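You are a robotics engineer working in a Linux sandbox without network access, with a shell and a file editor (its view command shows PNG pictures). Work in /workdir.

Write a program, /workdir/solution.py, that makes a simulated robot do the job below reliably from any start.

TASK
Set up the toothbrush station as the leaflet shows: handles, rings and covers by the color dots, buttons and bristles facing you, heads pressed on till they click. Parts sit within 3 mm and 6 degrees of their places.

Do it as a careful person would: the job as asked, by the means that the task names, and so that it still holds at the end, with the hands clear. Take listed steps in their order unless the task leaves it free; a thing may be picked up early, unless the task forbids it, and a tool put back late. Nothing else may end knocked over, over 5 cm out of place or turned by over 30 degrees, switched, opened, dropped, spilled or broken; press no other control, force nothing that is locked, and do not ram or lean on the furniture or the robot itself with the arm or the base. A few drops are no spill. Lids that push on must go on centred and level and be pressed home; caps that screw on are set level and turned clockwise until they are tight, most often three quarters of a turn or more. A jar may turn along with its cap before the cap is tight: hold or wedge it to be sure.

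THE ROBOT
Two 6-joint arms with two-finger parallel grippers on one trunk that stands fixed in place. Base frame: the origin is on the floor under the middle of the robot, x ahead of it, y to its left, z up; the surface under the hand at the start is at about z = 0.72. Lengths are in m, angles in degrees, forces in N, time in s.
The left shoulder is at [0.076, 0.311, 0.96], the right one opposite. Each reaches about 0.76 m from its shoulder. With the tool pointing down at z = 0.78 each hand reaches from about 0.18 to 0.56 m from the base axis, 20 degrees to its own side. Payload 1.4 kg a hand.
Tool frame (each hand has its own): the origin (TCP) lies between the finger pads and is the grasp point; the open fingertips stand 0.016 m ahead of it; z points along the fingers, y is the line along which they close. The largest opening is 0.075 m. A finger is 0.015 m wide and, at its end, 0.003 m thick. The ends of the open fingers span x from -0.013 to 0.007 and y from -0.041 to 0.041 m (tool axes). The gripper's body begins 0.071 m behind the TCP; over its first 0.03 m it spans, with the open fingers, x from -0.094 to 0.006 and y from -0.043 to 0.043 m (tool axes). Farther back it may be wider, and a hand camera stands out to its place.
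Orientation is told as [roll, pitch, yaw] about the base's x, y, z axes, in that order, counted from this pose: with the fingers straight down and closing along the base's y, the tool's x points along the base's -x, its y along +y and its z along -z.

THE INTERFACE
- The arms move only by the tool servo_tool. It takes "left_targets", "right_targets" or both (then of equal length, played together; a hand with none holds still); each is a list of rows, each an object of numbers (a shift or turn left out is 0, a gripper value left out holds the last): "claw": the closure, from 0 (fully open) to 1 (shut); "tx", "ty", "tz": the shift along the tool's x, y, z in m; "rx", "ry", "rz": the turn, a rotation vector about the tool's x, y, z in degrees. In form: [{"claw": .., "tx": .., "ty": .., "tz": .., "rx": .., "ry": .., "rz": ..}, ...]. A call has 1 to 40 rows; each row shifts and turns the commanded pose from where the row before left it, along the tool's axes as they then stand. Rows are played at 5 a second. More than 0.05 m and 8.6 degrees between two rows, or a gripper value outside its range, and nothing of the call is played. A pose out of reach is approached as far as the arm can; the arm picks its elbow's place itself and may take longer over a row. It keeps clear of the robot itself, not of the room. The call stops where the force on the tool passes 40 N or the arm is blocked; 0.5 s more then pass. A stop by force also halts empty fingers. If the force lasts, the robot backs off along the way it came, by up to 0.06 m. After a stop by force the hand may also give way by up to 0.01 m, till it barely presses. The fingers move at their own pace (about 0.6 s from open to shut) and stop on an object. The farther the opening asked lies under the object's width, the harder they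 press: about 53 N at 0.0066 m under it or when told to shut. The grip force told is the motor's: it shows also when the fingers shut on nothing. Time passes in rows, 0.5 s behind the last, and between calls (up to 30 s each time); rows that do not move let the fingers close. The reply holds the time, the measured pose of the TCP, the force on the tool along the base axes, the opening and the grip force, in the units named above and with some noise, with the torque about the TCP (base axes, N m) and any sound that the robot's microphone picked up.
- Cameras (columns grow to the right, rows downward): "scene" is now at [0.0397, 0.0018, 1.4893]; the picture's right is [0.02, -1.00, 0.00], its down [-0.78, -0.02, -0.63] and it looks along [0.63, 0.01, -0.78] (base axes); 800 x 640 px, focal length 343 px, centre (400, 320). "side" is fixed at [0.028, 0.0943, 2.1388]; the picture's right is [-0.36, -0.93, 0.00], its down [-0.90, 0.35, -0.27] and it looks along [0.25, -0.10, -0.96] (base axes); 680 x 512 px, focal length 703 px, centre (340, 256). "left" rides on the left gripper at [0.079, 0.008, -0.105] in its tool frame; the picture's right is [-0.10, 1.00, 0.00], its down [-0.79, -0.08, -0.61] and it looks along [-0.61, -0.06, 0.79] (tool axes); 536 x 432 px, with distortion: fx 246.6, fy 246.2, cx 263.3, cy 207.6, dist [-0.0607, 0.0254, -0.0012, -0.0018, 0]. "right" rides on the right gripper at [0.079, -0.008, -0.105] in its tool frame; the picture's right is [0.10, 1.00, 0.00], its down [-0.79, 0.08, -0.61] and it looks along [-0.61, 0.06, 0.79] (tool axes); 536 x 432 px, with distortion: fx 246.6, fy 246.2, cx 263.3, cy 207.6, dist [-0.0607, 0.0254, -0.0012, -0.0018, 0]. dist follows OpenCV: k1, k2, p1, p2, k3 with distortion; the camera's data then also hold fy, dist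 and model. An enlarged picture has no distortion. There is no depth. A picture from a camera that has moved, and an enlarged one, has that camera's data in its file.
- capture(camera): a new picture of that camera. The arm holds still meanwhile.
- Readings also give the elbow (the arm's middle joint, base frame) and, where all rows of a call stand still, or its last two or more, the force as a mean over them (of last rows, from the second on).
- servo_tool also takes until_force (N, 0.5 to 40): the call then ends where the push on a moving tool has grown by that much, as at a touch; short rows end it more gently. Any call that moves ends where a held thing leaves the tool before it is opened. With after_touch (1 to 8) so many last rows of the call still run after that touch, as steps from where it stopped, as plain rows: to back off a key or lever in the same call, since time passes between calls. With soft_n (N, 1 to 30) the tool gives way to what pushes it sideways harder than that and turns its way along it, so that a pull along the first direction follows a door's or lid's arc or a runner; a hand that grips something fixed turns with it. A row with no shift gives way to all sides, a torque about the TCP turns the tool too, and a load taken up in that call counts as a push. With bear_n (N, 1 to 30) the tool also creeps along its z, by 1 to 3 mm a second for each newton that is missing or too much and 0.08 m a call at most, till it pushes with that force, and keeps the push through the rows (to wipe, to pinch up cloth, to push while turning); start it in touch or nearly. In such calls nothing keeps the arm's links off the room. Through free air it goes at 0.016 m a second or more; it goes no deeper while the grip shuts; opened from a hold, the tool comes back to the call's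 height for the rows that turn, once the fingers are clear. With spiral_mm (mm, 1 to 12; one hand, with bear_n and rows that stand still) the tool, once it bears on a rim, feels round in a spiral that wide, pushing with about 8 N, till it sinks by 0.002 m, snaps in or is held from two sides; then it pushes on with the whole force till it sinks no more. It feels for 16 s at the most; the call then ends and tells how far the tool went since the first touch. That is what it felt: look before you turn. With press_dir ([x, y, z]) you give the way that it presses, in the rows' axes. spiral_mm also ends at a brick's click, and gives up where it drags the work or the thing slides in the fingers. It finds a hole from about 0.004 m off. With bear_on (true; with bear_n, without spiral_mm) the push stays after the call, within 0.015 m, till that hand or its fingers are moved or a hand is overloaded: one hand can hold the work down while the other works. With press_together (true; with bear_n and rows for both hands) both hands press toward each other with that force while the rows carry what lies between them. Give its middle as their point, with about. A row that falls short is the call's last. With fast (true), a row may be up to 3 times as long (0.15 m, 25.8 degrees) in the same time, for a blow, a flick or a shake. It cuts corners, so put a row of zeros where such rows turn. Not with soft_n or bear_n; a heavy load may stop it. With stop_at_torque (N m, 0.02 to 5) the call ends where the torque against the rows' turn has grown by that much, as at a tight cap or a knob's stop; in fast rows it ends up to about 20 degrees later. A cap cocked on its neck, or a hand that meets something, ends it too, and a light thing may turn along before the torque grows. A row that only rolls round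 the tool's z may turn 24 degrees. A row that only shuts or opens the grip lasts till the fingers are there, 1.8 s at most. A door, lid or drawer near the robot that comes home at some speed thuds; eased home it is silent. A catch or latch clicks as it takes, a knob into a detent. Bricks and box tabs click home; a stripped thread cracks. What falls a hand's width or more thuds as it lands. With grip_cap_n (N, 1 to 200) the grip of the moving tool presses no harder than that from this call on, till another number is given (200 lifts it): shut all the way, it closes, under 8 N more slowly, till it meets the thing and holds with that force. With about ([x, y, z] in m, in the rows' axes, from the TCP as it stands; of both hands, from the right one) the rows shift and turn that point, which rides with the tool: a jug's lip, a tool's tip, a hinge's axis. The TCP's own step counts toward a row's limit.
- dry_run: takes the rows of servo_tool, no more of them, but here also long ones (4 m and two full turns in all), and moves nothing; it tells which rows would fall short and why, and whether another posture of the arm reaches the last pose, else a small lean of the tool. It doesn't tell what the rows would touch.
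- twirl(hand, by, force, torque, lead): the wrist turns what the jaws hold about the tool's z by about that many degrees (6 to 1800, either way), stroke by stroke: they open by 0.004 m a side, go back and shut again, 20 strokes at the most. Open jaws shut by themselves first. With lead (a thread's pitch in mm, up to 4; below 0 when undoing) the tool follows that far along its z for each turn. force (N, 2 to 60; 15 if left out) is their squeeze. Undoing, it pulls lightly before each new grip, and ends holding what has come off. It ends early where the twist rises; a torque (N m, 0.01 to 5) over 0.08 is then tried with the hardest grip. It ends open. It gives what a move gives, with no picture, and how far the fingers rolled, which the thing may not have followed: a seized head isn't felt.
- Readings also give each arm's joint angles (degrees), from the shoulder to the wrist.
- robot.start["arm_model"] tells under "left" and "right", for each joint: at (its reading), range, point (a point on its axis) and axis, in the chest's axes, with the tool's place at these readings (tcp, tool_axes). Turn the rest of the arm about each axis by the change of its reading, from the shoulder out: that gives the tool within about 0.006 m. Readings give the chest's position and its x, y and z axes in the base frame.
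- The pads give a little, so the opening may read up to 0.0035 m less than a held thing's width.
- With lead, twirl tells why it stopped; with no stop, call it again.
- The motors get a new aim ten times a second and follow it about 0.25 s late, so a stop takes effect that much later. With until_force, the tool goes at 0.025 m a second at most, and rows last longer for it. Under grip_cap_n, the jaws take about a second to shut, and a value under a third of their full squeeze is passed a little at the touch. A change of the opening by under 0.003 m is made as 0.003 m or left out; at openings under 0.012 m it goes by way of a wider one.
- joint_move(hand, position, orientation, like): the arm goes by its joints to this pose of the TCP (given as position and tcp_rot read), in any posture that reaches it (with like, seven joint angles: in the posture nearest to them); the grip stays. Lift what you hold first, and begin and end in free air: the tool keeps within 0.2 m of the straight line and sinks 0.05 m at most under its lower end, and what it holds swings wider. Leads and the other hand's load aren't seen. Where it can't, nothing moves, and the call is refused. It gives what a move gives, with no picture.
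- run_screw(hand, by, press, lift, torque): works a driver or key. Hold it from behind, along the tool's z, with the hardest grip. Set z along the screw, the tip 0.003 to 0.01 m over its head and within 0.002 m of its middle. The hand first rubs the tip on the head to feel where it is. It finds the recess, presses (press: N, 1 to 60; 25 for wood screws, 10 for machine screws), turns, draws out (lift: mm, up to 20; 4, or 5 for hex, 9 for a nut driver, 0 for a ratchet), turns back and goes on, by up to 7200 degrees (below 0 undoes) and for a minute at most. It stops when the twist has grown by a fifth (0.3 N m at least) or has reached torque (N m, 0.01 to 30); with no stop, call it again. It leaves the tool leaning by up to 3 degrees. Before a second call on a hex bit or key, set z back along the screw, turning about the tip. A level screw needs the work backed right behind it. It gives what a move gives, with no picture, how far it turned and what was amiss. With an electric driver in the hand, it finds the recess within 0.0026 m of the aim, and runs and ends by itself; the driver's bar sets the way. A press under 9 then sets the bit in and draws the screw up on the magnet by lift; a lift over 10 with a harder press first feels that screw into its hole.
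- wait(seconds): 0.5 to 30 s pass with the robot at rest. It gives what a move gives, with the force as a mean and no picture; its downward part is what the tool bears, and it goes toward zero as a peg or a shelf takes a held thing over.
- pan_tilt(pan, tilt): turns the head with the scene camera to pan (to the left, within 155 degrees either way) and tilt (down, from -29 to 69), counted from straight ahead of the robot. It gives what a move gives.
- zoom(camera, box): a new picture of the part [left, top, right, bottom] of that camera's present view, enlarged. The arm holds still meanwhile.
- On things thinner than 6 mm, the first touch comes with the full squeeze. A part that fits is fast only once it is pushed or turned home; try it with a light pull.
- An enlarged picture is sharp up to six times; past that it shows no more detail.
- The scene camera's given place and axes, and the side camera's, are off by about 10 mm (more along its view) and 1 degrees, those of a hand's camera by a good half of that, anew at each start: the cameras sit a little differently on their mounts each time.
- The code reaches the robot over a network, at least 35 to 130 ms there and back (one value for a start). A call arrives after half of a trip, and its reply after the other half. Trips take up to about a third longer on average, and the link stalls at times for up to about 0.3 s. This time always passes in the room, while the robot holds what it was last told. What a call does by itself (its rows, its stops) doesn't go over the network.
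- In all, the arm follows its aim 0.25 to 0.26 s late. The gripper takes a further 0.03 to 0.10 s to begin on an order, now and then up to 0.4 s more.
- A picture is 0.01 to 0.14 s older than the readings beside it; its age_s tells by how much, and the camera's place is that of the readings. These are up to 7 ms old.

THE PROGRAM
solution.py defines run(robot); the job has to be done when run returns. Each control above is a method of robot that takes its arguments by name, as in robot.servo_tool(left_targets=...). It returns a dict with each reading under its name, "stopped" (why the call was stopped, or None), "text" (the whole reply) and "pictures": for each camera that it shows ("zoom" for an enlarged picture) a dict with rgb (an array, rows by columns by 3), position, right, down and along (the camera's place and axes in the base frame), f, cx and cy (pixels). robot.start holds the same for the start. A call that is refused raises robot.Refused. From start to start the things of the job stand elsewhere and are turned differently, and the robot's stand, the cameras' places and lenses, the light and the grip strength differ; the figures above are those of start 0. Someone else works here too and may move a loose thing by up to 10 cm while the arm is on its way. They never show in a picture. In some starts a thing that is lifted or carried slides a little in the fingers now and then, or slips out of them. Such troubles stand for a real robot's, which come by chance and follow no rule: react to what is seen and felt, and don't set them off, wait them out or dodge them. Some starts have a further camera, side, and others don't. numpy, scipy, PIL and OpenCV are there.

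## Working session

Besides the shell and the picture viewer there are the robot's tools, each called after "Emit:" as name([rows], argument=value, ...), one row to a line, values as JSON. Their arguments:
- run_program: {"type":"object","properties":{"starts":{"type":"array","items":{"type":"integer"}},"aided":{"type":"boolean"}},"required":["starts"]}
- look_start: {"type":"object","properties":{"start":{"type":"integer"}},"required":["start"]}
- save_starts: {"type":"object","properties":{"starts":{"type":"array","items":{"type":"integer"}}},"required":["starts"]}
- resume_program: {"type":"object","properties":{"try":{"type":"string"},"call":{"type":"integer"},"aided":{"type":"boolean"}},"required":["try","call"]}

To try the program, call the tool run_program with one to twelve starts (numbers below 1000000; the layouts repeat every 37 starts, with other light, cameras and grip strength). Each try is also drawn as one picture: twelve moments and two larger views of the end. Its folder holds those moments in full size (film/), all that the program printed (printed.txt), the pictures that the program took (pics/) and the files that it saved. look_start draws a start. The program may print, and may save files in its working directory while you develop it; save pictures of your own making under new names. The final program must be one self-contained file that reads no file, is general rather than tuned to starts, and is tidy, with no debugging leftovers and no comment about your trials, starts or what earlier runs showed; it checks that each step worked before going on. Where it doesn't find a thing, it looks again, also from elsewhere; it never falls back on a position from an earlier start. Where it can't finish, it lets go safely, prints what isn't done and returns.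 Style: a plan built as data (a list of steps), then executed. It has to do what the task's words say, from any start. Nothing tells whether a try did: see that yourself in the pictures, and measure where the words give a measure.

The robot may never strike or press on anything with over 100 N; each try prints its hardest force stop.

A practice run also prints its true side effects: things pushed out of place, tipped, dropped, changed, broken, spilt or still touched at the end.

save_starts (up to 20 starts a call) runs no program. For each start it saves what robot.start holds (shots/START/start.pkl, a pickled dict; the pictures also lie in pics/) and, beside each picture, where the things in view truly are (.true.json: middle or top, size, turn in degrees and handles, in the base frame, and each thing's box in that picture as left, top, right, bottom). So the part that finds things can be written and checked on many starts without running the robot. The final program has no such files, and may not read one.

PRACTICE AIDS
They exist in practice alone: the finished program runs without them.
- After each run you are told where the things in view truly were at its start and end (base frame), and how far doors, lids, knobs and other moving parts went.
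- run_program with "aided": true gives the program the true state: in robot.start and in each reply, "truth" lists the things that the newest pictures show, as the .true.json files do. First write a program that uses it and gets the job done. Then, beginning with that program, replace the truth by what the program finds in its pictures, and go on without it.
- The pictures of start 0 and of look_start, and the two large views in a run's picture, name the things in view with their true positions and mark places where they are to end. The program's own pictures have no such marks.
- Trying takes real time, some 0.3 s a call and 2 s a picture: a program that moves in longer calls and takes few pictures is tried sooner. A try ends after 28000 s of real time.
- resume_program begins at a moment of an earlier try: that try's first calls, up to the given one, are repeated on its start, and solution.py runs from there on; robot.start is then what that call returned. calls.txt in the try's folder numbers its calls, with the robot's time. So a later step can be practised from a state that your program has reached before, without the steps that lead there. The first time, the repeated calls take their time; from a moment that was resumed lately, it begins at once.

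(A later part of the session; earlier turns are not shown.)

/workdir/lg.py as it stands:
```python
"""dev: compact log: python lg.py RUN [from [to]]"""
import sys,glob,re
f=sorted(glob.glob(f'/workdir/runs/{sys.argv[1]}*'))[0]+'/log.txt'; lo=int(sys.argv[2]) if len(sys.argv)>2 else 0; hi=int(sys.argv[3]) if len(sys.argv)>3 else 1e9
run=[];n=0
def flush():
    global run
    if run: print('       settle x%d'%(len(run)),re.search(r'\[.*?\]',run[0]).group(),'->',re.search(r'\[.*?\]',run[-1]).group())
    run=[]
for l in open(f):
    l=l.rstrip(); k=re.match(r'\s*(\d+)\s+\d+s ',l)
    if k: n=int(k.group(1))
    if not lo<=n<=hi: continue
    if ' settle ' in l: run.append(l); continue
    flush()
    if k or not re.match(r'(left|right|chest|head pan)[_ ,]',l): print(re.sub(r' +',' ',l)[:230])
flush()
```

View /workdir/runs/032_start102/film.png

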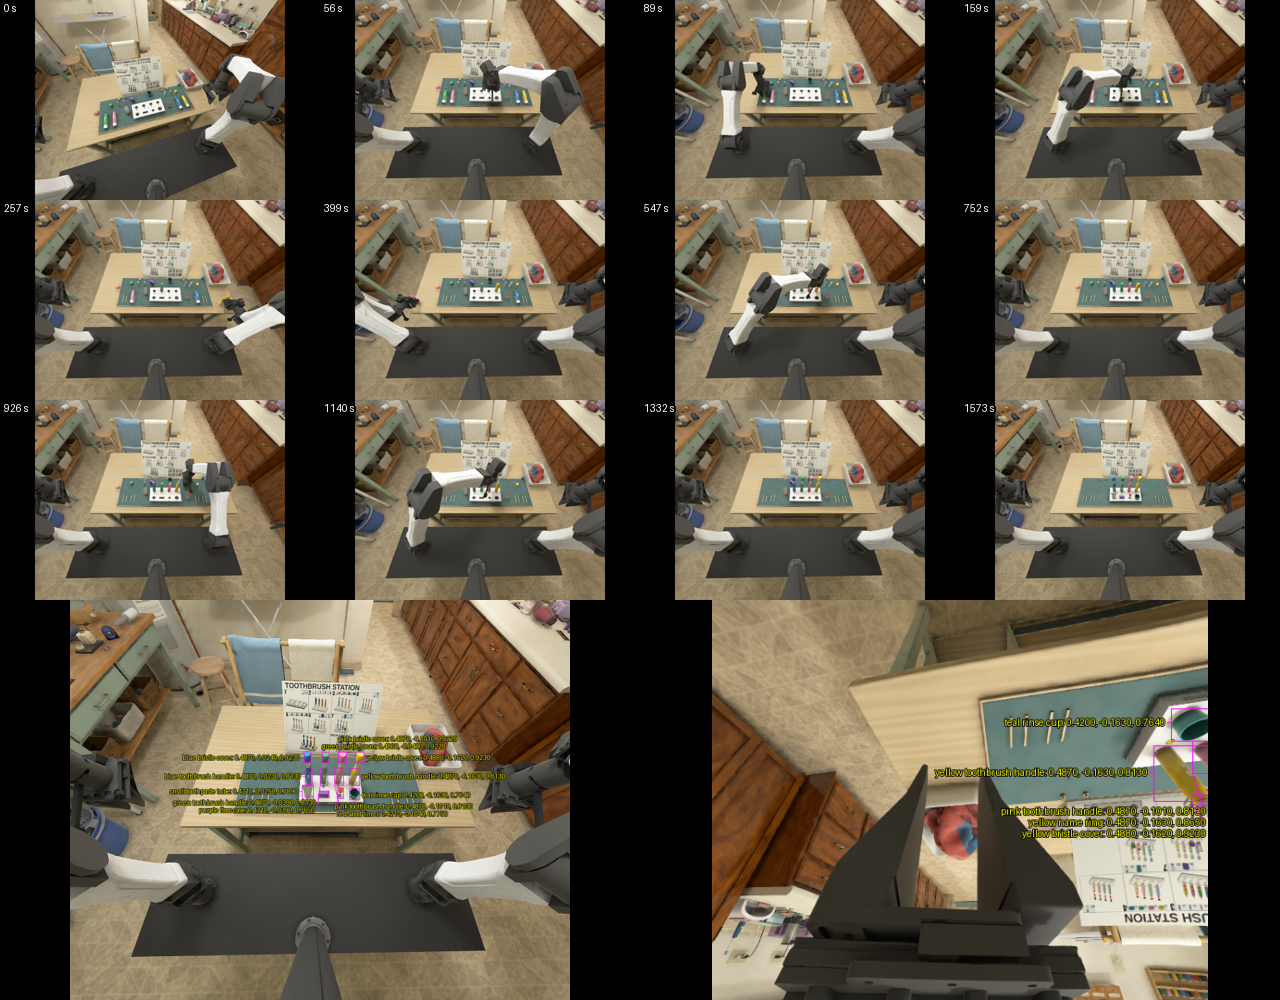

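```bash
cd /workdir && python lg.py 032_start28 845 930 | cut -c1-220
```

```text
 845 1008s review green cover 86.7 [-0.4 1.0 -0.1 -0.1 0.4 -30.0]
 846 1008s review yellow cover 95.5 [-0.2 -0.4 0.1 0.6 0.1 89.7]
 846 1008s == saved floss
 848 1008s GRASP floss left cost 6.1 pitch 40 side -0 z 43 open 54 cpu 74
 849 1010s travel left 28 15.1
 853 1016s look floss 0.98/258 | tool [-1.1 0.8 0.6 0.0 -0.5 -0.1] floss [2.5 -0.6 0.5 -0.1 0.7 -0.2]
       settle x1 [0.7 -0.3 0.0 -0.0 -0.4 -0.1] -> [0.7 -0.3 0.0 -0.0 -0.4 -0.1]
 855 1021s look floss 0.96/255 | tool [1.2 1.3 1.1 0.0 -0.0 -0.0] floss [-1.2 -2.2 0.6 0.1 0.0 0.1]
       settle x3 [0.3 4.7 0.4 0.0 -0.1 0.1] -> [-0.2 0.2 0.3 0.7 -0.2 -0.1]
 859 1026s gripped floss 39.5 17.4
 860 1028s EVENT heard: None stopped: stopped in row 6 (left hand): the held thing left the tool; the commanded pose is now the measured one widths 0.0265 0.0357
 861 1028s TROUBLE the left arm stopped: stopped in row 6 (left hand): the held thing left the tool; the commanded pose is now the measured one
 863 1029s station 98.8 1125.2 [-0.1 -0.0 0.0 0.0 0.0 -0.0]
 863 1029s travel left 28 24.9
 867 1035s SURVEY floss at [132. 116. -9.] tilt 88
 867 1035s GRASP floss NONE BLOCKED by the tube cpu 77
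 867 1035s GRASP tube left cost 16.2 pitch 50 side -90 z 49 open 42 cpu 78
 868 1039s travel left 28 29.0
 872 1045s look st 0.96/217 tube 0.83/238 | tool [-2.9 -0.4 -1.0 -0.1 -0.2 0.1] tube [0.1 -1.3 -0.5 -0.2 0.3 -0.1]
       settle x2 [-0.1 -1.1 -0.3 0.1 0.2 0.0] -> [0.1 0.2 -0.3 -0.2 0.2 0.0]
 875 1053s look st 1.00/126 tube 0.79/272 | tool [0.3 0.8 0.2 -0.2 -0.0 0.1] tube [-0.1 -0.2 0.1 -0.1 0.0 -0.1]
       settle x2 [-0.9 3.6 0.0 -0.2 -0.1 0.0] -> [0.2 0.6 0.0 0.2 0.0 0.0]
 878 1057s gripped tube 21.7 13.7
 880 1060s look st 0.87/247 tube 0.78/262 | tool [0.2 -1.1 -0.4 0.1 0.0 0.1] tube [0.3 -1.2 -0.4 0.3 -0.4 -0.0]
 880 1060s put tube 15.4 upright [0.0 462.0 -42.0] 105.0
 880 1060s travel left 28 25.5
 883 1064s look tube 0.83/263 | tool [0.0 0.0 0.0 0.0 0.0 0.0] tube [-0.1 0.6 0.3 -0.3 0.1 0.0]
       settle x2 [0.7 2.0 0.1 -0.1 0.0 0.1] -> [0.6 -0.2 0.4 -0.5 0.1 0.1]
 884 1066s travel left 28 18.0
 893 1080s look tube 0.79/240 | tool [-3.0 0.2 -0.1 -0.0 -0.5 -0.0] tube [-0.2 -1.0 -0.1 -0.1 -0.0 -1.2]
 895 1080s GRASP floss left cost 47.0 pitch 110 side -90 z 4 open 30 cpu 80
 896 1083s travel left 28 19.1
 900 1089s look floss 0.18/159 | tool [-0.1 1.5 0.4 -0.2 -0.0 -0.1] floss [-1.5 0.2 -2.2 0.5 -0.1 -0.7]
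 900 1089s look st 0.12/26 floss 0.22/107 | tool [1.1 7.0 4.7 -0.9 -0.1 -0.4] floss [2.8 9.2 -18.8 -3.7 -1.2 3.3]
 901 1089s look floss 0.16/112 st 0.27/87 blue handle 0.14/59 cup 0.25/127 mat 0.67/151 | tool [-10.8 -8.4 -17.2 -3.4 7.5 -5.7]
 902 1089s look floss 0.19/159 | tool [-0.2 2.1 0.3 -0.3 -0.1 -0.1] floss [-0.4 0.9 -0.6 0.3 -0.6 -0.6]
 902 1089s look floss 0.16/98 | tool [3.0 5.8 2.2 -0.9 0.4 -0.4] floss [-4.1 0.9 -3.1 -0.7 -0.3 -0.1]
 904 1089s SURVEY floss at [121. 112. -3.] tilt 0
 904 1089s TROUBLE the floss has moved
 905 1089s station 97.2 1125.2 [-0.0 -0.0 0.0 0.0 0.0 -0.1]
 907 1089s GRASP floss left cost 6.2 pitch 40 side 180 z 43 open 54 cpu 83
 908 1094s travel left 28 15.0
 912 1098s look floss 0.98/258 | tool [-1.4 -0.6 0.2 0.2 -0.3 0.1] floss [-0.9 -0.8 0.3 0.0 -0.6 0.4]
       settle x2 [2.2 -0.9 0.3 0.2 -0.1 0.1] -> [0.5 -0.4 0.5 0.1 -0.4 0.2]
 915 1104s look floss 0.97/256 | tool [0.4 0.5 0.9 0.0 -0.0 -0.0] floss [1.4 1.2 0.5 -0.1 0.0 0.2]
       settle x3 [-0.9 3.8 0.2 -0.1 -0.1 -0.0] -> [-0.2 0.3 0.0 0.3 -0.0 -0.1]
 919 1109s gripped floss 39.5 16.7
 921 1111s look floss 0.97/256 | tool [0.0 0.0 0.0 0.0 0.0 0.0] floss [-0.6 -0.4 0.4 -0.5 0.1 0.5]
 921 1111s put floss 3.6 home [-36.0 30.0 -22.0] 180.0
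 921 1111s travel left 28 17.0
 925 1118s look st 0.97/858 floss 0.96/255 | tool [2.0 -1.1 -1.4 -0.1 0.3 0.0] floss [0.0 0.2 0.1 0.2 0.2 -0.7]
       settle x3 [3.8 -0.1 -0.1 0.0 -0.2 -0.4] -> [0.5 0.3 0.1 0.1 0.5 -0.2]
 927 1121s aim floss 0 [0.0 0.0 0.0 0.0 0.0 0.0] [9.1 -0.6 4.1]
       settle x2 [0.8 0.9 0.1 -0.0 -0.1 -0.1] -> [0.8 0.6 0.1 -0.0 -0.1 -0.1]
```

```bash
cd /workdir && cat src/32_kinds.py
```

```text
# ---------------------------------------------------------------- the parts

@dataclass(frozen=True)
class Kind:
    """What is known of a kind of part.  Its origin is the middle of its lower end."""

    pieces: object
    solids: tuple
    period: float                       # turn about its axis that changes nothing; 0 if round
    holds: tuple                        # heights at which the pads take it, best first
    squeeze: float
    seat: float = -HOLE_DEPTH           # height of its origin over the station's top or a handle's foot
    gate: float = HOLE_DEPTH            # how far over its seat it has to be lined up
    play: float = 0.6                   # how well it has to be lined up there
    flats: float = 15.0                 # angle between the directions that the fingers may close along
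    bites: tuple = (10, 7, 5)           # how far the fingertips may reach past the hold
    across: float = -3.0                # where the hold lies across the pads, along the tool's x
    pitch: float = 25.0                 # best lean of the fingers from its axis
    weight: float = 0.1
    give: float = 0.0                   # share by which that squeeze flattens it
    stand: Solid = None                 # the rails or the peg that it is laid out on
    peg: float = 0.0                    # how high that holds it over the mat
    rests: tuple = ("upright", "lying", "leaning")

    @property
    def height(self):
        return max(solid.at[2, 3] + solid.half[2] for solid in self.solids)

    @property
    def hover(self):
        """How far over its seat it is clear of what takes it."""
        return max(self.gate, (SHAFT_TOP - self.seat) * (self.seat > 0)) + 14


SHOULDER_TOP, COLLAR_TOP, SHAFT_TOP = 122.0, 128.5, 146.8
BUTTONS = (58, 95)
ANY_REST = (*Kind.rests, "upside down")
BRUSH_ORDER = ("handle", "ring", "head", "cover")
FRONT_ORDER = ("floss", "tube", "cup", "timer")
KINDS = {
    "handle": Kind(handle_pieces, (rod(13, 0, SHOULDER_TOP), rod(4.5, SHOULDER_TOP, SHAFT_TOP)), 360,
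                   (68, 76, 60, 52, 44, 108), 40, pitch=55, weight=0.8,
                   stand=box((10, 85), (-26, 26), (0, 4), slack=7)),
    "tube": Kind(tube_pieces,
                 (rod(14, 0, 40), box((-11, 11), (-18, 18), (40, 66), 8), box((-7, 7), (-20.6, 20.6), (66, 99.5))),
                 180, (48, 56, 36, 12), 13, flats=90, pitch=35, weight=0.3, give=0.078),
    "cup": Kind(cup_pieces, (rod(20.1, 0, 48),), 0, (41, 33, 12), 10, play=0.5, rests=ANY_REST),
    "floss": Kind(floss_pieces, (box((-7.9, 7.9), (-19.7, 19.7), (0, 49.8)),), 180, (41, 33, 22, 10), 20,
                  play=0.45, flats=90),
    "timer": Kind(timer_pieces, (rod(10, 0, 70),), 0, (66, 56, 46, 35, 24, 14, 4), 18, rests=ANY_REST),
    "cover": Kind(cover_pieces, (rod(12.5, 0, 31),), 0, (19, 25, 12), 14, COLLAR_TOP + 38, 28,
                  play=0.8, rests=ANY_REST),
    "head": Kind(head_pieces, (rod(8, 0, 66),), 360, (18,), 45, COLLAR_TOP, SHAFT_TOP - COLLAR_TOP,
                 pitch=5, stand=rod(3, 0, 15, slack=4)),
    "ring": Kind(ring_pieces, (rod(10, 0, 6),), 0, (3.5,), 14, SHOULDER_TOP, COLLAR_TOP - SHOULDER_TOP,
                 bites=(3.5, 2), across=0.5, pitch=20, stand=rod(5, 0, 14, slack=4), peg=8,
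                 rests=("upright", "leaning")),
}


class Part(Frame):
    """One thing to set up.  Its state is "unseen", "loose", "held" or "placed"."""

    def __init__(self, sort, colour=None):
        self.sort, self.colour, self.kind = sort, colour, KINDS[sort]
        super().__init__(pieces=self.kind.pieces(colour), solids=self.kind.solids)
        self.state, self.touched, self.home = "unseen", False, None
        self.missed = []                # the hand's poses in the failed tries to take it
        self.reluctance = {1: 0, -1: 0}     # an added cost of setting it aside on the left and on the right

    def __str__(self):
        return f"the {self.colour} {self.sort}" if self.colour else f"the {self.sort}"

    def middle(self):
        return apply(self.world(), Z * self.kind.height / 2)

    def spin(self, degrees):
        """Turn the model about its axis; the doubt stays as it lies in the world."""
        both = np.kron(np.eye(2), turn(Z, degrees)[:3, :3])
        self.local, self.covariance = self.local @ turn(Z, degrees), both.T @ self.covariance @ both

    def flatten(self, across=(0, 0, 0)):
        """Shape the model as a grip along one of its own directions does; without one, as it is when free."""
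        if self.kind.give:
            narrowing = np.eye(3) - self.kind.give * np.outer(across, across)
            self.pieces = [Piece(piece.colour, piece.points @ narrowing, facing=piece.facing)
                           for piece in self.kind.pieces(self.colour)]

    def settle_in(self, heading=None):
        """Count it as placed: squarely in its home, and turned as it is unless told otherwise."""
        self.attach(self.home.host())
        self.reset(self.home.local @ turn(Z, heading_of(self.local) if heading is None else heading), 0.3, 0.7)
        self.state = "placed"

    def lose(self):
        self.flatten()
        self.attach(None)
        self.state = "unseen"

    def movable(self):
        """Whether it may be set aside: what still waits on its peg or rails had better stay there."""
        return self.state == "loose" and (self.touched or self.kind.stand is None)
```

```bash
cd /workdir && grep -l "left the tool" runs/*/log.txt runs/*/printed.txt 2>/dev/null; ls runs | wc -l; ls runs | tr '\n' ' '; echo; ls runs/032_start28 | head -30; grep -h "left the tool" runs/*/log.txt | cut -c1-160 | head -20; grep -h -i "thud" runs/*/log.txt | cut -c1-160 | head; sed -n 60,200p devrun.py | cut -c1-200
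```

```text
runs/032_start28/log.txt
99
001_start0 003_start0 004_start0 005_start0 006_start0 006_start3 006_start8 007_start0 008_start0 009_start0 009_start1 009_start11 009_start2 009_start4 009_start5 009_start7 009_start8 010_start0 010_start3 011_start0 012_start0 013_start0 014_start0 015_start0 016_start0 017_start0 017_start1 017_start5 017_start7 018_start1 018_start10 018_start2 018_start3 018_start4 018_start5 018_start6 018_start7 019_start10 019_start11 019_start37 019_start38 019_start44 019_start5 019_start8 019_start9 020_start9 021_start9 022_start9 023_start9 024_start10 024_start12 024_start13 024_start14 024_start5 024_start8 025_start45 025_start50 026_start15 026_start16 026_start17 026_start18 026_start19 026_start50 027_start20 027_start21 027_start22 027_start23 027_start24 027_start25 028_start24 028_start41 028_start44 028_start55 028_start60 028_start62 029_start26 029_start27 029_start28 029_start29 029_start30 029_start31 030_start102 030_start139 030_start14 030_start28 030_start51 030_start65 031_start102 031_start139 031_start14 031_start28 031_start51 031_start65 032_start102 032_start139 032_start14 032_start28 032_start88 032_start92 
calls.pkl
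calls.txt
data.pkl
film
film.png
log.txt
looks.pkl
pics
printed.txt
raw
solution.py
start.pkl
states
 860  1028s EVENT heard: None stopped: stopped in row 6 (left hand): the held thing left the tool; the commanded pose is now the measured one widths 0.0265 0.03
 861  1028s TROUBLE the left arm stopped: stopped in row 6 (left hand): the held thing left the tool; the commanded pose is now the measured one 
1378  1952s EVENT heard: thud stopped: None widths 0.0552 0.0552
    for a in S.arms:
        if a.held: a.held.flatten(a.held.local[1,:3])
    S.stand_at(d['base']); return job
def record(kind,S,views,**more):
    spy=G['spy']; cams={id(c):k for k,c in S.cameras.items()}
    G['looks'].append(dict(more,kind=kind,n=spy.n,views=[(v.n,cams[id(v.frame)],v.focal,v.centre) for v in views],state=snapshot(S),truth=dict(spy.truth)))
def note(tag,*a):
    spy=G['spy']; head=f'{spy.n:4d} {spy.t:5.0f}s'
    if not isinstance(tag,str): return
    if tag=='looking':
        S,arm,views,parts,marks,reach=a; record('look',S,views,arm=S.arms.index(arm),parts=[S.parts.index(p) for p in parts],marks=[S.parts.index(p) for p in marks],reach=reach)
    elif tag=='look':
        views,targets,bodies,shares,free,before=a
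        txt=' '.join(f'{nm(b)} {s:.2f}/{l:.0f}' for b,(s,l) in shares.items() if l>15 or b in free)
        txt+=' | '+' '.join(f'{nm(fr)} {f(to_twist(inverse(b[0])@fr.local))}' for fr,b in zip(free,before))
        print(head,'  look',txt)
    elif tag=='survey':
        S,views,gone,missing=a
        if missing:
            record('survey',S,views,missing=[S.parts.index(p) for p in missing])
            if len(missing)<15: print(head,'SURVEY','; '.join(f(p)+(f' gone from {apply((gone[p][0].world() if gone[p][0] else np.eye(4))@gone[p][1],Z*p.kind.height/2).round()}' if p in gone else '')+
    elif tag=='settle': print(head,'    settle',f(a[0]),np.round(a[1],2).tolist())
    elif tag=='camera': print(head,'camera',a[0].name,f(to_twist(inverse(a[0].camera.local)@MOUNT(a[0]))),[round(float(s),2) for d in a[1] for s,_ in d.values()])
    elif tag=='parts':
        print(head,'base',f(to_twist(inverse(a[0].base))),'parts','; '.join(f'{f(p)} '+(f'{p.middle().round().astype(int).tolist()}'+(f' tilt {angle_between(p.local[:3,2],Z):.0f}' if p.local[2,2]<.99 
    elif tag=='grasp':
        p,g,b=a; h=g.hold
        print(head,'GRASP',f(p),'NONE' if h is None else g.arm.name+' cost %.1f pitch %.0f side %.0f z %.0f open %.0f'%(g.cost,pitch_of(h),np.degrees(np.arctan2(-h[0,1],h[1,1])),h[2,3],g.opening),f'BL
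    elif tag=='data': G['data'].append((spy.n,a[0],a[1].name,a[1].held and a[1].held.sort,a[1].held and a[1].held.local,a[1].joints.copy(),*a[2:]))
    elif tag=='trouble': print(head,'TROUBLE',a[0],'' if isinstance(a[0],Trouble) else traceback.format_exc())
    elif tag=='placed': print(head,tag,*[f(x) for x in a]); truth(a[0])
    else: print(head,tag,*[f(x) for x in a])
def MOUNT(arm):
    s=G['spy'].start; return inverse(tool_reading(s,arm.name))@camera_pose(s['pictures'][arm.name]) if arm.name in s.get('pictures',{}) else arm.camera.local
def save(label=''):
    job,spy=G['job'],G['spy']; os.makedirs('states',exist_ok=True)
    pickle.dump(snapshot(job.scene),open(f'states/{spy.n:04d}.pkl','wb')); print(f'{spy.n:4d} {spy.t:5.0f}s == saved',label)
def begin(robot,state=None):
    pickle.dump({k:v for k,v in robot.start.items() if k!='pictures'},open('start.pkl','wb'))
    G['out']=open('log.txt','w'); m.note=note; spy=G['spy']=Spy(robot,int(os.path.basename(state)[:4]) if state else 0)
    vo=Scene.view_of
    def view_of(s,c,p): v=vo(s,c,p); v.n=spy.n; return v
    Scene.view_of=view_of
    job=G['job']=restore(pickle.load(open(state,'rb')),spy) if state else Job(spy)
    return job
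def end():
    pickle.dump(G['data'],open('data.pkl','wb')); pickle.dump(G['looks'],open('looks.pkl','wb'))
    pickle.dump(G['spy'].log,open('calls.pkl','wb')); print('cpu %.0f mem %.0f'%(time.process_time(),resource.getrusage(0).ru_maxrss/1e3))
def truth(part):
    for t in G['spy'].last+[t for t in G['spy'].truth.values() if t['n']>G['spy'].n-2 and t['n']<G['spy'].n]:
        n=t['name']
        if (part.sort=='head' and 'brush head' in n or part.sort!='head' and part.sort in n and (part.colour or '') in n) and norm(np.array(t['centre'])*1e3-apply(inverse(G['job'].scene.base),part.mid
def heads():
    S=G['job'].scene; spy=G['spy']; out=[]
    if not spy.truth: return
    for p in S.parts:
        if p.sort=='head' and p.state=='placed':
            S.picture('scene',p.points(),2); c=apply(inverse(S.base),p.middle())
            L=[t for t in spy.last if 'brush head' in t['name'] and norm(np.array(t['centre'])*1e3-c)<30]; H=[t for t in spy.last if 'handle' in t['name'] and p.colour in t['name']]
            out.append(f"{p.colour} {L[0]['yaw']+90 if L else '?'} (handle {H[0]['yaw']+90 if H else '?'}; believed {heading_of(p.world()):.0f} {heading_of(p.parent.world()):.0f})")
    print('HEADS','; '.join(out))
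def final():
    S=G['job'].scene; spy=G['spy']; T={}
    if not spy.truth: return
    for y in BRUSH_PLACES:
        S.picture('scene',np.array([[BRUSH_ROW,y,135.]]))
        for t in spy.last: T[t['name'],round(t['centre'][1]*20) if 'head' in t['name'] and 'brush head' in t['name'] else 0]=t
    S.picture('scene',S.station.points())
    for t in spy.last: T.setdefault((t['name'],0),t) if 'brush head' not in t['name'] else 0
    print('FINAL','; '.join(f"{n.split()[0]} {n.split()[-1]} z{t['centre'][2]*1e3:.0f} y{t['yaw']+90:.0f} t{t['tilt']}" for (n,_),t in sorted(T.items(),key=lambda kv:kv[0][0].split()[-1])))
def is_start(robot,ns):
    return any(os.path.exists(f'/workdir/shots/{n}/start.pkl') and abs(np.subtract(*[r['left_position']+r['right_position'] for r in (pickle.load(open(f'/workdir/shots/{n}/start.pkl','rb')),robot.star
def twist(job):
    """turn the handles wrong on purpose, then let the check put them right"""
    H=[p for p in job.scene.parts if p.sort=='handle']; print('TWIST')
    for p,by in zip(H,(7,-7,9,-9)):
        job.askew=lambda h:(9,by)
        with attempt(job,p): job.straighten(p)
    del job.askew; clear_away(job); final()
    Check(H+[p for p in job.scene.parts if p.sort=='cover']).carry_out(job); final()
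def whole(robot,state=None,extra=None):
    """main.run with logging; with a state it goes on from there"""
    job=begin(robot,state); m.Job=lambda r:job
    if state: job.prepare=lambda:None
    co,cc=Move.carry_out,Check.carry_out
    def carry_out(step,j):
        if step.part.state!='placed': save(f(step.part)+(' aside' if step.home is None else ''))
        co(step,j)
    def check(step,j):
        save('check'); cc(step,j)
        if [p for p in j.scene.parts if p.sort=='head' and p.state=='placed'] and not [p for p in j.scene.parts if p.sort=='cover' and p.touched]: heads()
    Move.carry_out=carry_out; Check.carry_out=check; m.print=lambda t: None if t.startswith('Working') else _print(t)
    try: m.run(G['spy']); final(); extra and extra(job)
    except Exception: print(traceback.format_exc()); _print('CRASH',traceback.format_exc()[-400:])
    finally: end()
```

```bash
cd /workdir && grep -h FINAL runs/02[4-9]*/log.txt runs/03*/log.txt | tr ';' '\n' | awk '{print $(NF-3), $NF}' | sort | uniq -c; grep -H FINAL runs/02[4-9]*/log.txt runs/03*/log.txt | grep -E "cover z[0-9]+ y-?[0-9]+ t([4-9]|1[0-9])" | cut -c1-500; cat sm.py | cut -c1-260; sed -n '/^class Place/,/^def /p' src/70_grasps.py src/32_kinds.py src/35_colour.py | head -60
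```

```text
     46 case t0
    166 cover t0
      3 cover t1
      1 cover t11
      1 cover t2
      1 cover t4
      1 cover t5
      1 cover t6
      1 cover t7
      9 cover t90
     46 cup t0
    180 handle t0
      4 handle t90
    184 ring t0
     46 timer t0
     46 tube t0
runs/024_start5/log.txt:FINAL purple case z765 y180 t0; blue cover z923 y20 t11; green cover z923 y-81 t0; pink cover z923 y86 t0; yellow cover z923 y194 t7; teal cup z764 y244 t0; blue handle z813 y7 t0; green handle z813 y-7 t0; pink handle z813 y10 t0; yellow handle z813 y-10 t0; blue ring z865 y9 t0; green ring z865 y38 t0; pink ring z865 y56 t0; yellow ring z865 y-69 t0; red timer z775 y-9 t0; small tube z789 y-1 t0
runs/024_start5/log.txt:FINAL purple case z765 y180 t0; blue cover z923 y-35 t0; green cover z923 y-76 t0; pink cover z922 y77 t5; yellow cover z923 y204 t0; teal cup z764 y244 t0; blue handle z813 y-1 t0; green handle z813 y-2 t0; pink handle z813 y0 t0; yellow handle z813 y0 t0; blue ring z865 y1 t0; green ring z865 y42 t0; pink ring z865 y45 t0; yellow ring z865 y-59 t0; red timer z775 y-9 t0; small tube z789 y-1 t0
runs/027_start24/log.txt:FINAL purple case z757 y34 t0; blue cover z747 y172 t0; green cover z747 y260 t0; pink cover z733 y78 t90; yellow cover z747 y-24 t0; teal cup z756 y54 t0; blue handle z745 y0 t90; green handle z745 y0 t90; pink handle z745 y0 t90; yellow handle z745 y0 t90; blue ring z743 y0 t0; green ring z743 y0 t0; pink ring z743 y0 t0; yellow ring z743 y0 t0; red timer z767 y261 t0; small tube z781 y-59 t0
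runs/030_start102/log.txt:FINAL purple case z757 y136 t0; blue cover z747 y179 t0; green cover z747 y110 t0; pink cover z733 y101 t90; yellow cover z747 y0 t0; teal cup z756 y-4 t0; blue handle z813 y0 t0; green handle z813 y1 t0; pink handle z813 y1 t0; yellow handle z813 y-3 t0; blue ring z865 y-46 t0; green ring z865 y-1 t0; pink ring z865 y-5 t0; yellow ring z865 y43 t0; red timer z767 y-26 t0; small tube z769 y-74 t0
runs/030_start139/log.txt:FINAL purple case z757 y136 t0; blue cover z747 y179 t0; green cover z747 y110 t0; pink cover z733 y101 t90; yellow cover z747 y0 t0; teal cup z756 y-4 t0; blue handle z813 y2 t0; green handle z813 y1 t0; pink handle z813 y0 t0; yellow handle z813 y-5 t0; blue ring z865 y-30 t0; green ring z865 y-5 t0; pink ring z865 y-4 t0; yellow ring z865 y37 t0; red timer z767 y-26 t0; small tube z769 y-60 t0
runs/030_start28/log.txt:FINAL purple case z757 y136 t0; blue cover z747 y179 t0; green cover z747 y110 t0; pink cover z733 y101 t90; yellow cover z747 y0 t0; teal cup z756 y-4 t0; blue handle z813 y0 t0; green handle z813 y0 t0; pink handle z813 y1 t0; yellow handle z813 y-1 t0; blue ring z865 y-50 t0; green ring z865 y35 t0; pink ring z865 y0 t0; yellow ring z865 y38 t0; red timer z767 y-26 t0; small tube z769 y-60 t0
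runs/030_start65/log.txt:FINAL purple case z757 y136 t0; blue cover z747 y179 t0; green cover z747 y110 t0; pink cover z733 y101 t90; yellow cover z747 y0 t0; teal cup z756 y-4 t0; blue handle z813 y0 t0; green handle z813 y0 t0; pink handle z813 y0 t0; yellow handle z813 y-11 t0; blue ring z865 y-33 t0; green ring z865 y31 t0; pink ring z865 y-1 t0; yellow ring z865 y35 t0; red timer z767 y-26 t0; small tube z769 y-61 t0
runs/031_start102/log.txt:FINAL purple case z757 y134 t0; blue cover z747 y177 t0; green cover z747 y107 t0; pink cover z732 y102 t90; yellow cover z747 y-2 t0; teal cup z756 y-6 t0; blue handle z813 y-2 t0; green handle z794 y14 t0; pink handle z813 y-2 t0; yellow handle z794 y-77 t0; blue ring z723 y-39 t0; green ring z743 y-2 t0; pink ring z723 y226 t0; yellow ring z743 y-2 t0; red timer z767 y-28 t0; small tube z781 y237 t0
runs/031_start139/log.txt:FINAL purple case z757 y136 t0; blue cover z747 y179 t0; green cover z747 y110 t0; pink cover z733 y101 t90; yellow cover z747 y0 t0; teal cup z744 y251 t0; blue handle z813 y-1 t0; green handle z813 y-2 t0; pink handle z835 y-17 t0; yellow handle z813 y-2 t0; blue ring z865 y-9 t0; green ring z865 y-8 t0; pink ring z887 y-14 t0; yellow ring z865 y38 t0; red timer z767 y-26 t0; small tube z781 y239 t0
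runs/031_start28/log.txt:FINAL purple case z757 y136 t0; blue cover z747 y179 t0; green cover z747 y110 t0; pink cover z733 y101 t90; yellow cover z747 y-3 t0; teal cup z756 y-4 t0; blue handle z813 y0 t0; green handle z813 y2 t0; pink handle z813 y-1 t0; yellow handle z813 y0 t0; blue ring z865 y-8 t0; green ring z865 y24 t0; pink ring z865 y-12 t0; yellow ring z865 y37 t0; red timer z767 y-26 t0; small tube z781 y239 t0
runs/031_start65/log.txt:FINAL purple case z757 y136 t0; blue cover z747 y179 t0; green cover z747 y110 t0; pink cover z733 y101 t90; yellow cover z747 y0 t0; teal cup z756 y-4 t0; blue handle z813 y2 t0; green handle z813 y0 t0; pink handle z813 y3 t0; yellow handle z813 y0 t0; blue ring z865 y-12 t0; green ring z865 y33 t0; pink ring z865 y-9 t0; yellow ring z865 y37 t0; red timer z767 y-26 t0; small tube z781 y239 t0
runs/032_start139/log.txt:FINAL purple case z765 y180 t0; blue cover z922 y229 t0; green cover z922 y83 t6; pink cover z923 y-6 t4; yellow cover z923 y30 t0; teal cup z764 y-62 t0; blue handle z813 y3 t0; green handle z813 y2 t0; pink handle z813 y-1 t0; yellow handle z813 y1 t0; blue ring z865 y-9 t0; green ring z865 y-3 t0; pink ring z865 y-6 t0; yellow ring z865 y33 t0; red timer z775 y-40 t0; small tube z789 y181 t0
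"""dev: summary of runs: python sm.py PREFIX..."""
import sys,glob,re
for pre in sys.argv[1:]:
  for d in sorted(glob.glob(f'/workdir/runs/{pre}*')):
    out=[];prev=None;last=''
    try: L=open(d+'/log.txt').read().split('\n')
    except OSError: continue
    for i,l in enumerate(L):
        l=re.sub(r' +',' ',l).strip(); k=re.match(r'(\d+) \d+s (.*)',l); n,t=k.groups() if k else('',l)
        if t.startswith('placed'):
            name=re.match(r'placed (.*?) \[',t).group(1)
            if name==last: out.append(f'{n} AGAIN {name} after {lastv}')
            last,lastv=name,t[t.index('['):]; continue
        if t.startswith('review'):
            v=[float(x) for x in re.findall(r'-?[\d.]+',t)]
            if v[0]>55 and max(map(abs,v[1:4]))<2.2 and max(map(abs,v[4:6]))<3.5: continue
        elif t.startswith('put'):
            if ' home ' in t: continue
            t=re.sub(r'\.0\b','',t)
        elif t.startswith('EVENT'):
            if 'heard: snap stopped: None' in t: continue
        elif t.startswith('FINAL'):
            P=[x.split() for x in t[6:].split('; ')]
            t='FINAL '+' '.join(p[1][:2]+':'+p[3][1:]+('/'+p[4] if int(p[4][1:])>2 else '')+(p[2] if p[1]=='head' and p[2]!='z902' else '') if p[1] in('handle','head','case') else p[0]+p[1][:3]+'/'+p[4] for p in P if len(p)==5 and (p[1] in('handle','head','cas
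        elif not re.match(r'TROUBLE|HEADS|astray|SURVEY|REFUSED|Traceback|\w*Error|cpu',t): continue
        if t!=prev: out.append(f'{n} {t[:150]}')
        prev=t
    print('==',d.split('/')[-1]); print('\n'.join(out[:22]+(['...']+out[-3:] if len(out)>25 else out[22:])))
class Place:
    """Where a part can be put: its "home" in a hole or on a stack of parts, or aside on the table."""

    local: np.ndarray
    stack: tuple = ()
    manner: str = "home"        # else "upright" or "lying"
    crowding: float = 0.0

    def host(self):
        return self.stack[0] if self.stack else None

    def pose(self):
        return self.host().world() @ self.local if self.stack else self.local

    def frames(self, kind):
        """The ways to turn a part there."""
        if self.manner != "lying":
            return self.pose() @ turn(Z, AROUND)
        lying = turn(Z, AROUND - AROUND % 30) @ turn(Y, 90) @ turn(Z, 12 * AROUND)
        return shift(z=kind.solids[0].half[0]) @ self.pose() @ lying @ shift(z=-kind.height / 2)

    def detours(self, part, sides):
        """The cost of what is left to do, for each side that the part is held from and each frame."""
        if self.manner == "lying":
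            return 2 * DETOUR + self.crowding + abs(wrap(AROUND)) / 15 + np.zeros((len(sides), 1))
        off = abs(wrap(AROUND - sides[:, None], part.kind.period or 15))
        if self.manner == "upright":
            return np.full(off.shape, DETOUR + self.crowding + 12 * (part.sort == "head"))
        return np.where(off < 1, 0, np.inf if part.sort == "floss" else DETOUR + off / 20)

    def takes(self, part, lenience=0.0):
        """Whether a part, as last seen, sits here as it should."""
        off = inverse(self.pose()) @ part.world()
        askew = abs(wrap(heading_of(off), part.kind.period)) if part.kind.period else 0
        return (norm(off[:2, 3]) < 2.5 + lenience and abs(off[2, 3]) < 2.5 + lenience
                and angle_between(off[:3, 2], Z) < 4.5 + lenience and askew < 3 + 1.5 * lenience)


@dataclass
class Grasp:
    arm: Arm
    hold: np.ndarray        # the tool's pose in the part's frame
    opening: float
    cost: float
    tools: np.ndarray       # poses that the hand goes through, taking the part and putting it


def spots_for(scene, part):
```

```bash
cd /workdir; cat src/30_shapes.py
```

```text
MAT_Z, TABLE_Z, HOLE_DEPTH = -30.0, -42.0, 22.0
BRUSH_ROW, DOT_ROW, FRONT_ROW = 30.0, 7.0, -36.0
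BRUSH_PLACES = (93.0, 31.0, -31.0, -93.0)
FRONT_PLACES = {"tube": 95.0, "floss": 30.0, "timer": -34.0, "cup": -93.0}
FACING_ROBOT = turn(Y, -90)


def station_pieces():
    pieces = [block("white", (-65, 65), (-130, 130), (-0.1, 0)),
              block("hole", (-64, 64), (-129, 129), (MAT_Z, -1), edges=False)]
    for y in BRUSH_PLACES:
        pieces += [disc("hole", 13.5, shift(BRUSH_ROW, y)), disc("dot", 6, shift(DOT_ROW, y))]
    for kind, radius in (("tube", 14.5), ("timer", 10.5), ("cup", 17.5)):
        pieces.append(disc("hole", radius, shift(FRONT_ROW, FRONT_PLACES[kind])))
    slot = corners((-8.75, 8.75), (-20.75, 20.75), (0,))
    return pieces + [mark("hole", slot, shift(FRONT_ROW, FRONT_PLACES["floss"]))]


def handle_pieces(colour):
    return [lathe(colour, (0, 11.9), (1.1, 13), (2, 13)),
            lathe("white", (2, 13), (26, 13)),
            lathe(colour, (26, 13), (98.5, 13), (120.7, 10.6), (122, 9.8)),
            lathe("white", (122, 4.2), (128, 4.2), (128.5, 3.7), facets=24),
            lathe("steel", (128.5, 2), (145.5, 2), (146.8, 0.8), facets=16),
            disc("white", 5, shift(-13.55, 0, 84) @ FACING_ROBOT),
            disc("white", 3, shift(-13.55, 0, 68) @ FACING_ROBOT)]


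def ring_pieces(colour):
    return [lathe(colour, (0, 9.6), (0.4, 10), (5.6, 10), (6, 9.6)),
            disc("hole", 5.3, shift(z=6)), disc("hole", 5.3, turn(X, 180))]


def rounded_block(xs, ys, zs, radius):
    inner = corners(*[(low + radius, high - radius) for low, high in (xs, ys, zs)])
    outward = unit(corners((-1, 0, 1), (-1, 0, 1), (-1, 0, 1)))
    points = (inner[:, None] + radius * outward).reshape(-1, 3)
    return points[ConvexHull(points).vertices]


def head_pieces(_):
    return [lathe("white", (0, 6.6), (0.7, 7.25), (12.2, 7.25), (20, 6)),
            lathe("white", (20, 6), (47, 3.55)),
            Piece("white", rounded_block((-1, 4.65), (-5.55, 5.55), (44, 66), 2.2)),
            block("bristle", (-7.8, -1), (-3.9, 3.9), (48.2, 63.9))]


def cover_pieces(colour):
    return [lathe(colour, (0, 12.5), (28, 12.5), (31, 10.5)), disc("hole", 9.9, turn(X, 180))]


def tube_pieces(_):
    waist, crimp = circle(1, 62) * (8.4, 17, 1), circle(1, 99.5) * (0.9, 20.6, 1)
    return [lathe("orange", (0, 13.2), (0.8, 14), (24, 14)), Piece("ivory", np.vstack([circle(13.5, 24), waist])),
            Piece("ivory", np.vstack([waist, crimp])), mark("white", crimp, np.eye(4))]


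def floss_pieces(_):
    def section(half_width, z, inset, rise):
        """The seam's width at a height, and the two wide faces, which are set back from it by a bevel."""
        return np.vstack([corners((-7, 7), (-half_width, half_width), (z,)),
                          corners((-8, 8), (inset - half_width, half_width - inset), (z + rise,))])

    body = np.vstack([section(19.85, 0, 1, 1), section(19.85, 36.6, 1, 0)])
    lid = np.vstack([section(19.85, 37.6, 1, 0), section(19.85, 46, 1, -0.4), section(15.85, 50, 0.4, -1)])
    return [Piece("purple", body), block("white", (-8, 8), (-19.85, 19.85), (36.6, 37.6)), Piece("purple", lid)]


def timer_pieces(_):
    return [lathe("red", (0, 9.1), (0.9, 10), (8, 10)), lathe("red", (62, 10), (69.1, 10), (70, 9.1)),
            lathe("sand", (8, 6.65), (20.2, 6.2), (35, 0.8), facets=16)]


def cup_pieces(_):
    return [lathe("teal", (0, 16.5), (0.5, 17), (24, 17)), lathe("teal", (24, 17), (48, 20.1)),
            disc("hole", 18.55, shift(z=48))]


# Cross-sections of a finger: z, front x, back x, inner y and outer y, counted from the pad.
FINGER = np.array([[15.6, 5, -5, 0, 2.2], [15.2, 6.1, -7.7, 0, 2.76], [-10.5, 5.8, -27.4, 0.47, 7.57],
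                   [-30, 6.3, -46.7, 2.1, 14.9], [-45, 6.4, -67, 2.8, 21], [-54, 6.4, -94, 3, 24],
                   [-70, 6.4, -94, 3, 24]])
WIDEST = 75.0


def finger_pieces(side):
    cuts = [corners((front, back), (side * inner, side * outer), (z,)) for z, front, back, inner, outer in FINGER]
    return [Piece("dark", np.vstack(cuts[:3])), Piece("dark", np.vstack(cuts[2:4])),
            Piece("dark", np.vstack(cuts[3:5]), edges=False), Piece("dark", np.vstack(cuts[4:]), edges=False)]


def finger_balls(side):
    rows, z = [], 14.7
    while z > -68:
        front, back, inner, outer = (np.interp(-z, -FINGER[:, 0], column) for column in FINGER[:, 1:].T)
        radius, y = (outer - inner) / 2, side * (outer + inner) / 2
        rows.append(ball_row((front - radius, y, z), (back + radius, y, z), radius * 1.1, max(4, radius * 1.1)))
        z -= max(3.5, radius * 1.1)
    return np.vstack(rows)


def link_pieces():
    """Rough hulls of the links and the gripper's body, which hide things from the cameras."""
    def hull(*spans):
        return block("dark", *spans, edges=False)
    return [[], [hull((-42, 42), (-48, 48), (-40, 305))], [hull((-102, 30), (-42, 42), (-30, 280))],
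            [hull((-96, 48), (-42, 42), (-36, 110))], [hull((-48, 48), (-36, 36), (-36, 50))], [],
            [hull((-95, 7), (-46, 46), (-100, -62)), hull((-95, -12), (-32, 32), (-170, -100)),
             hull((-14, 72), (-12, 12), (-130, -116)), hull((72, 106), (-22, 22), (-135, -108))]]


def link_balls(side):
    """Balls around the forearm, the wrist, and the gripper's body with its camera, by link."""
    body = [ball_row((x, -35, -79.5), (x, 35, -79.5), 10.5, 12) for x in np.linspace(-86, -2, 8)]
    body += [ball_row((-44, 0, -108), (-44, 0, -165), 31, 15), ball_row((-77, -7, -101), (-77, 7, -101), 18),
             ball_row((-14, 5 * side, -122), (72, 5 * side, -122), 7), [[86, 7 * side, -116, 19]]]
    wrist = [ball_row((0, 0, 0), (0, 0, 74), 50), ball_row((-45, 0, 68), (-72, 0, 68), 42, 15)]
    return {2: ball_row((-60, 0, 40), (-60, 0, 245), 44), 3: np.vstack(wrist), 6: np.vstack(body)}
```

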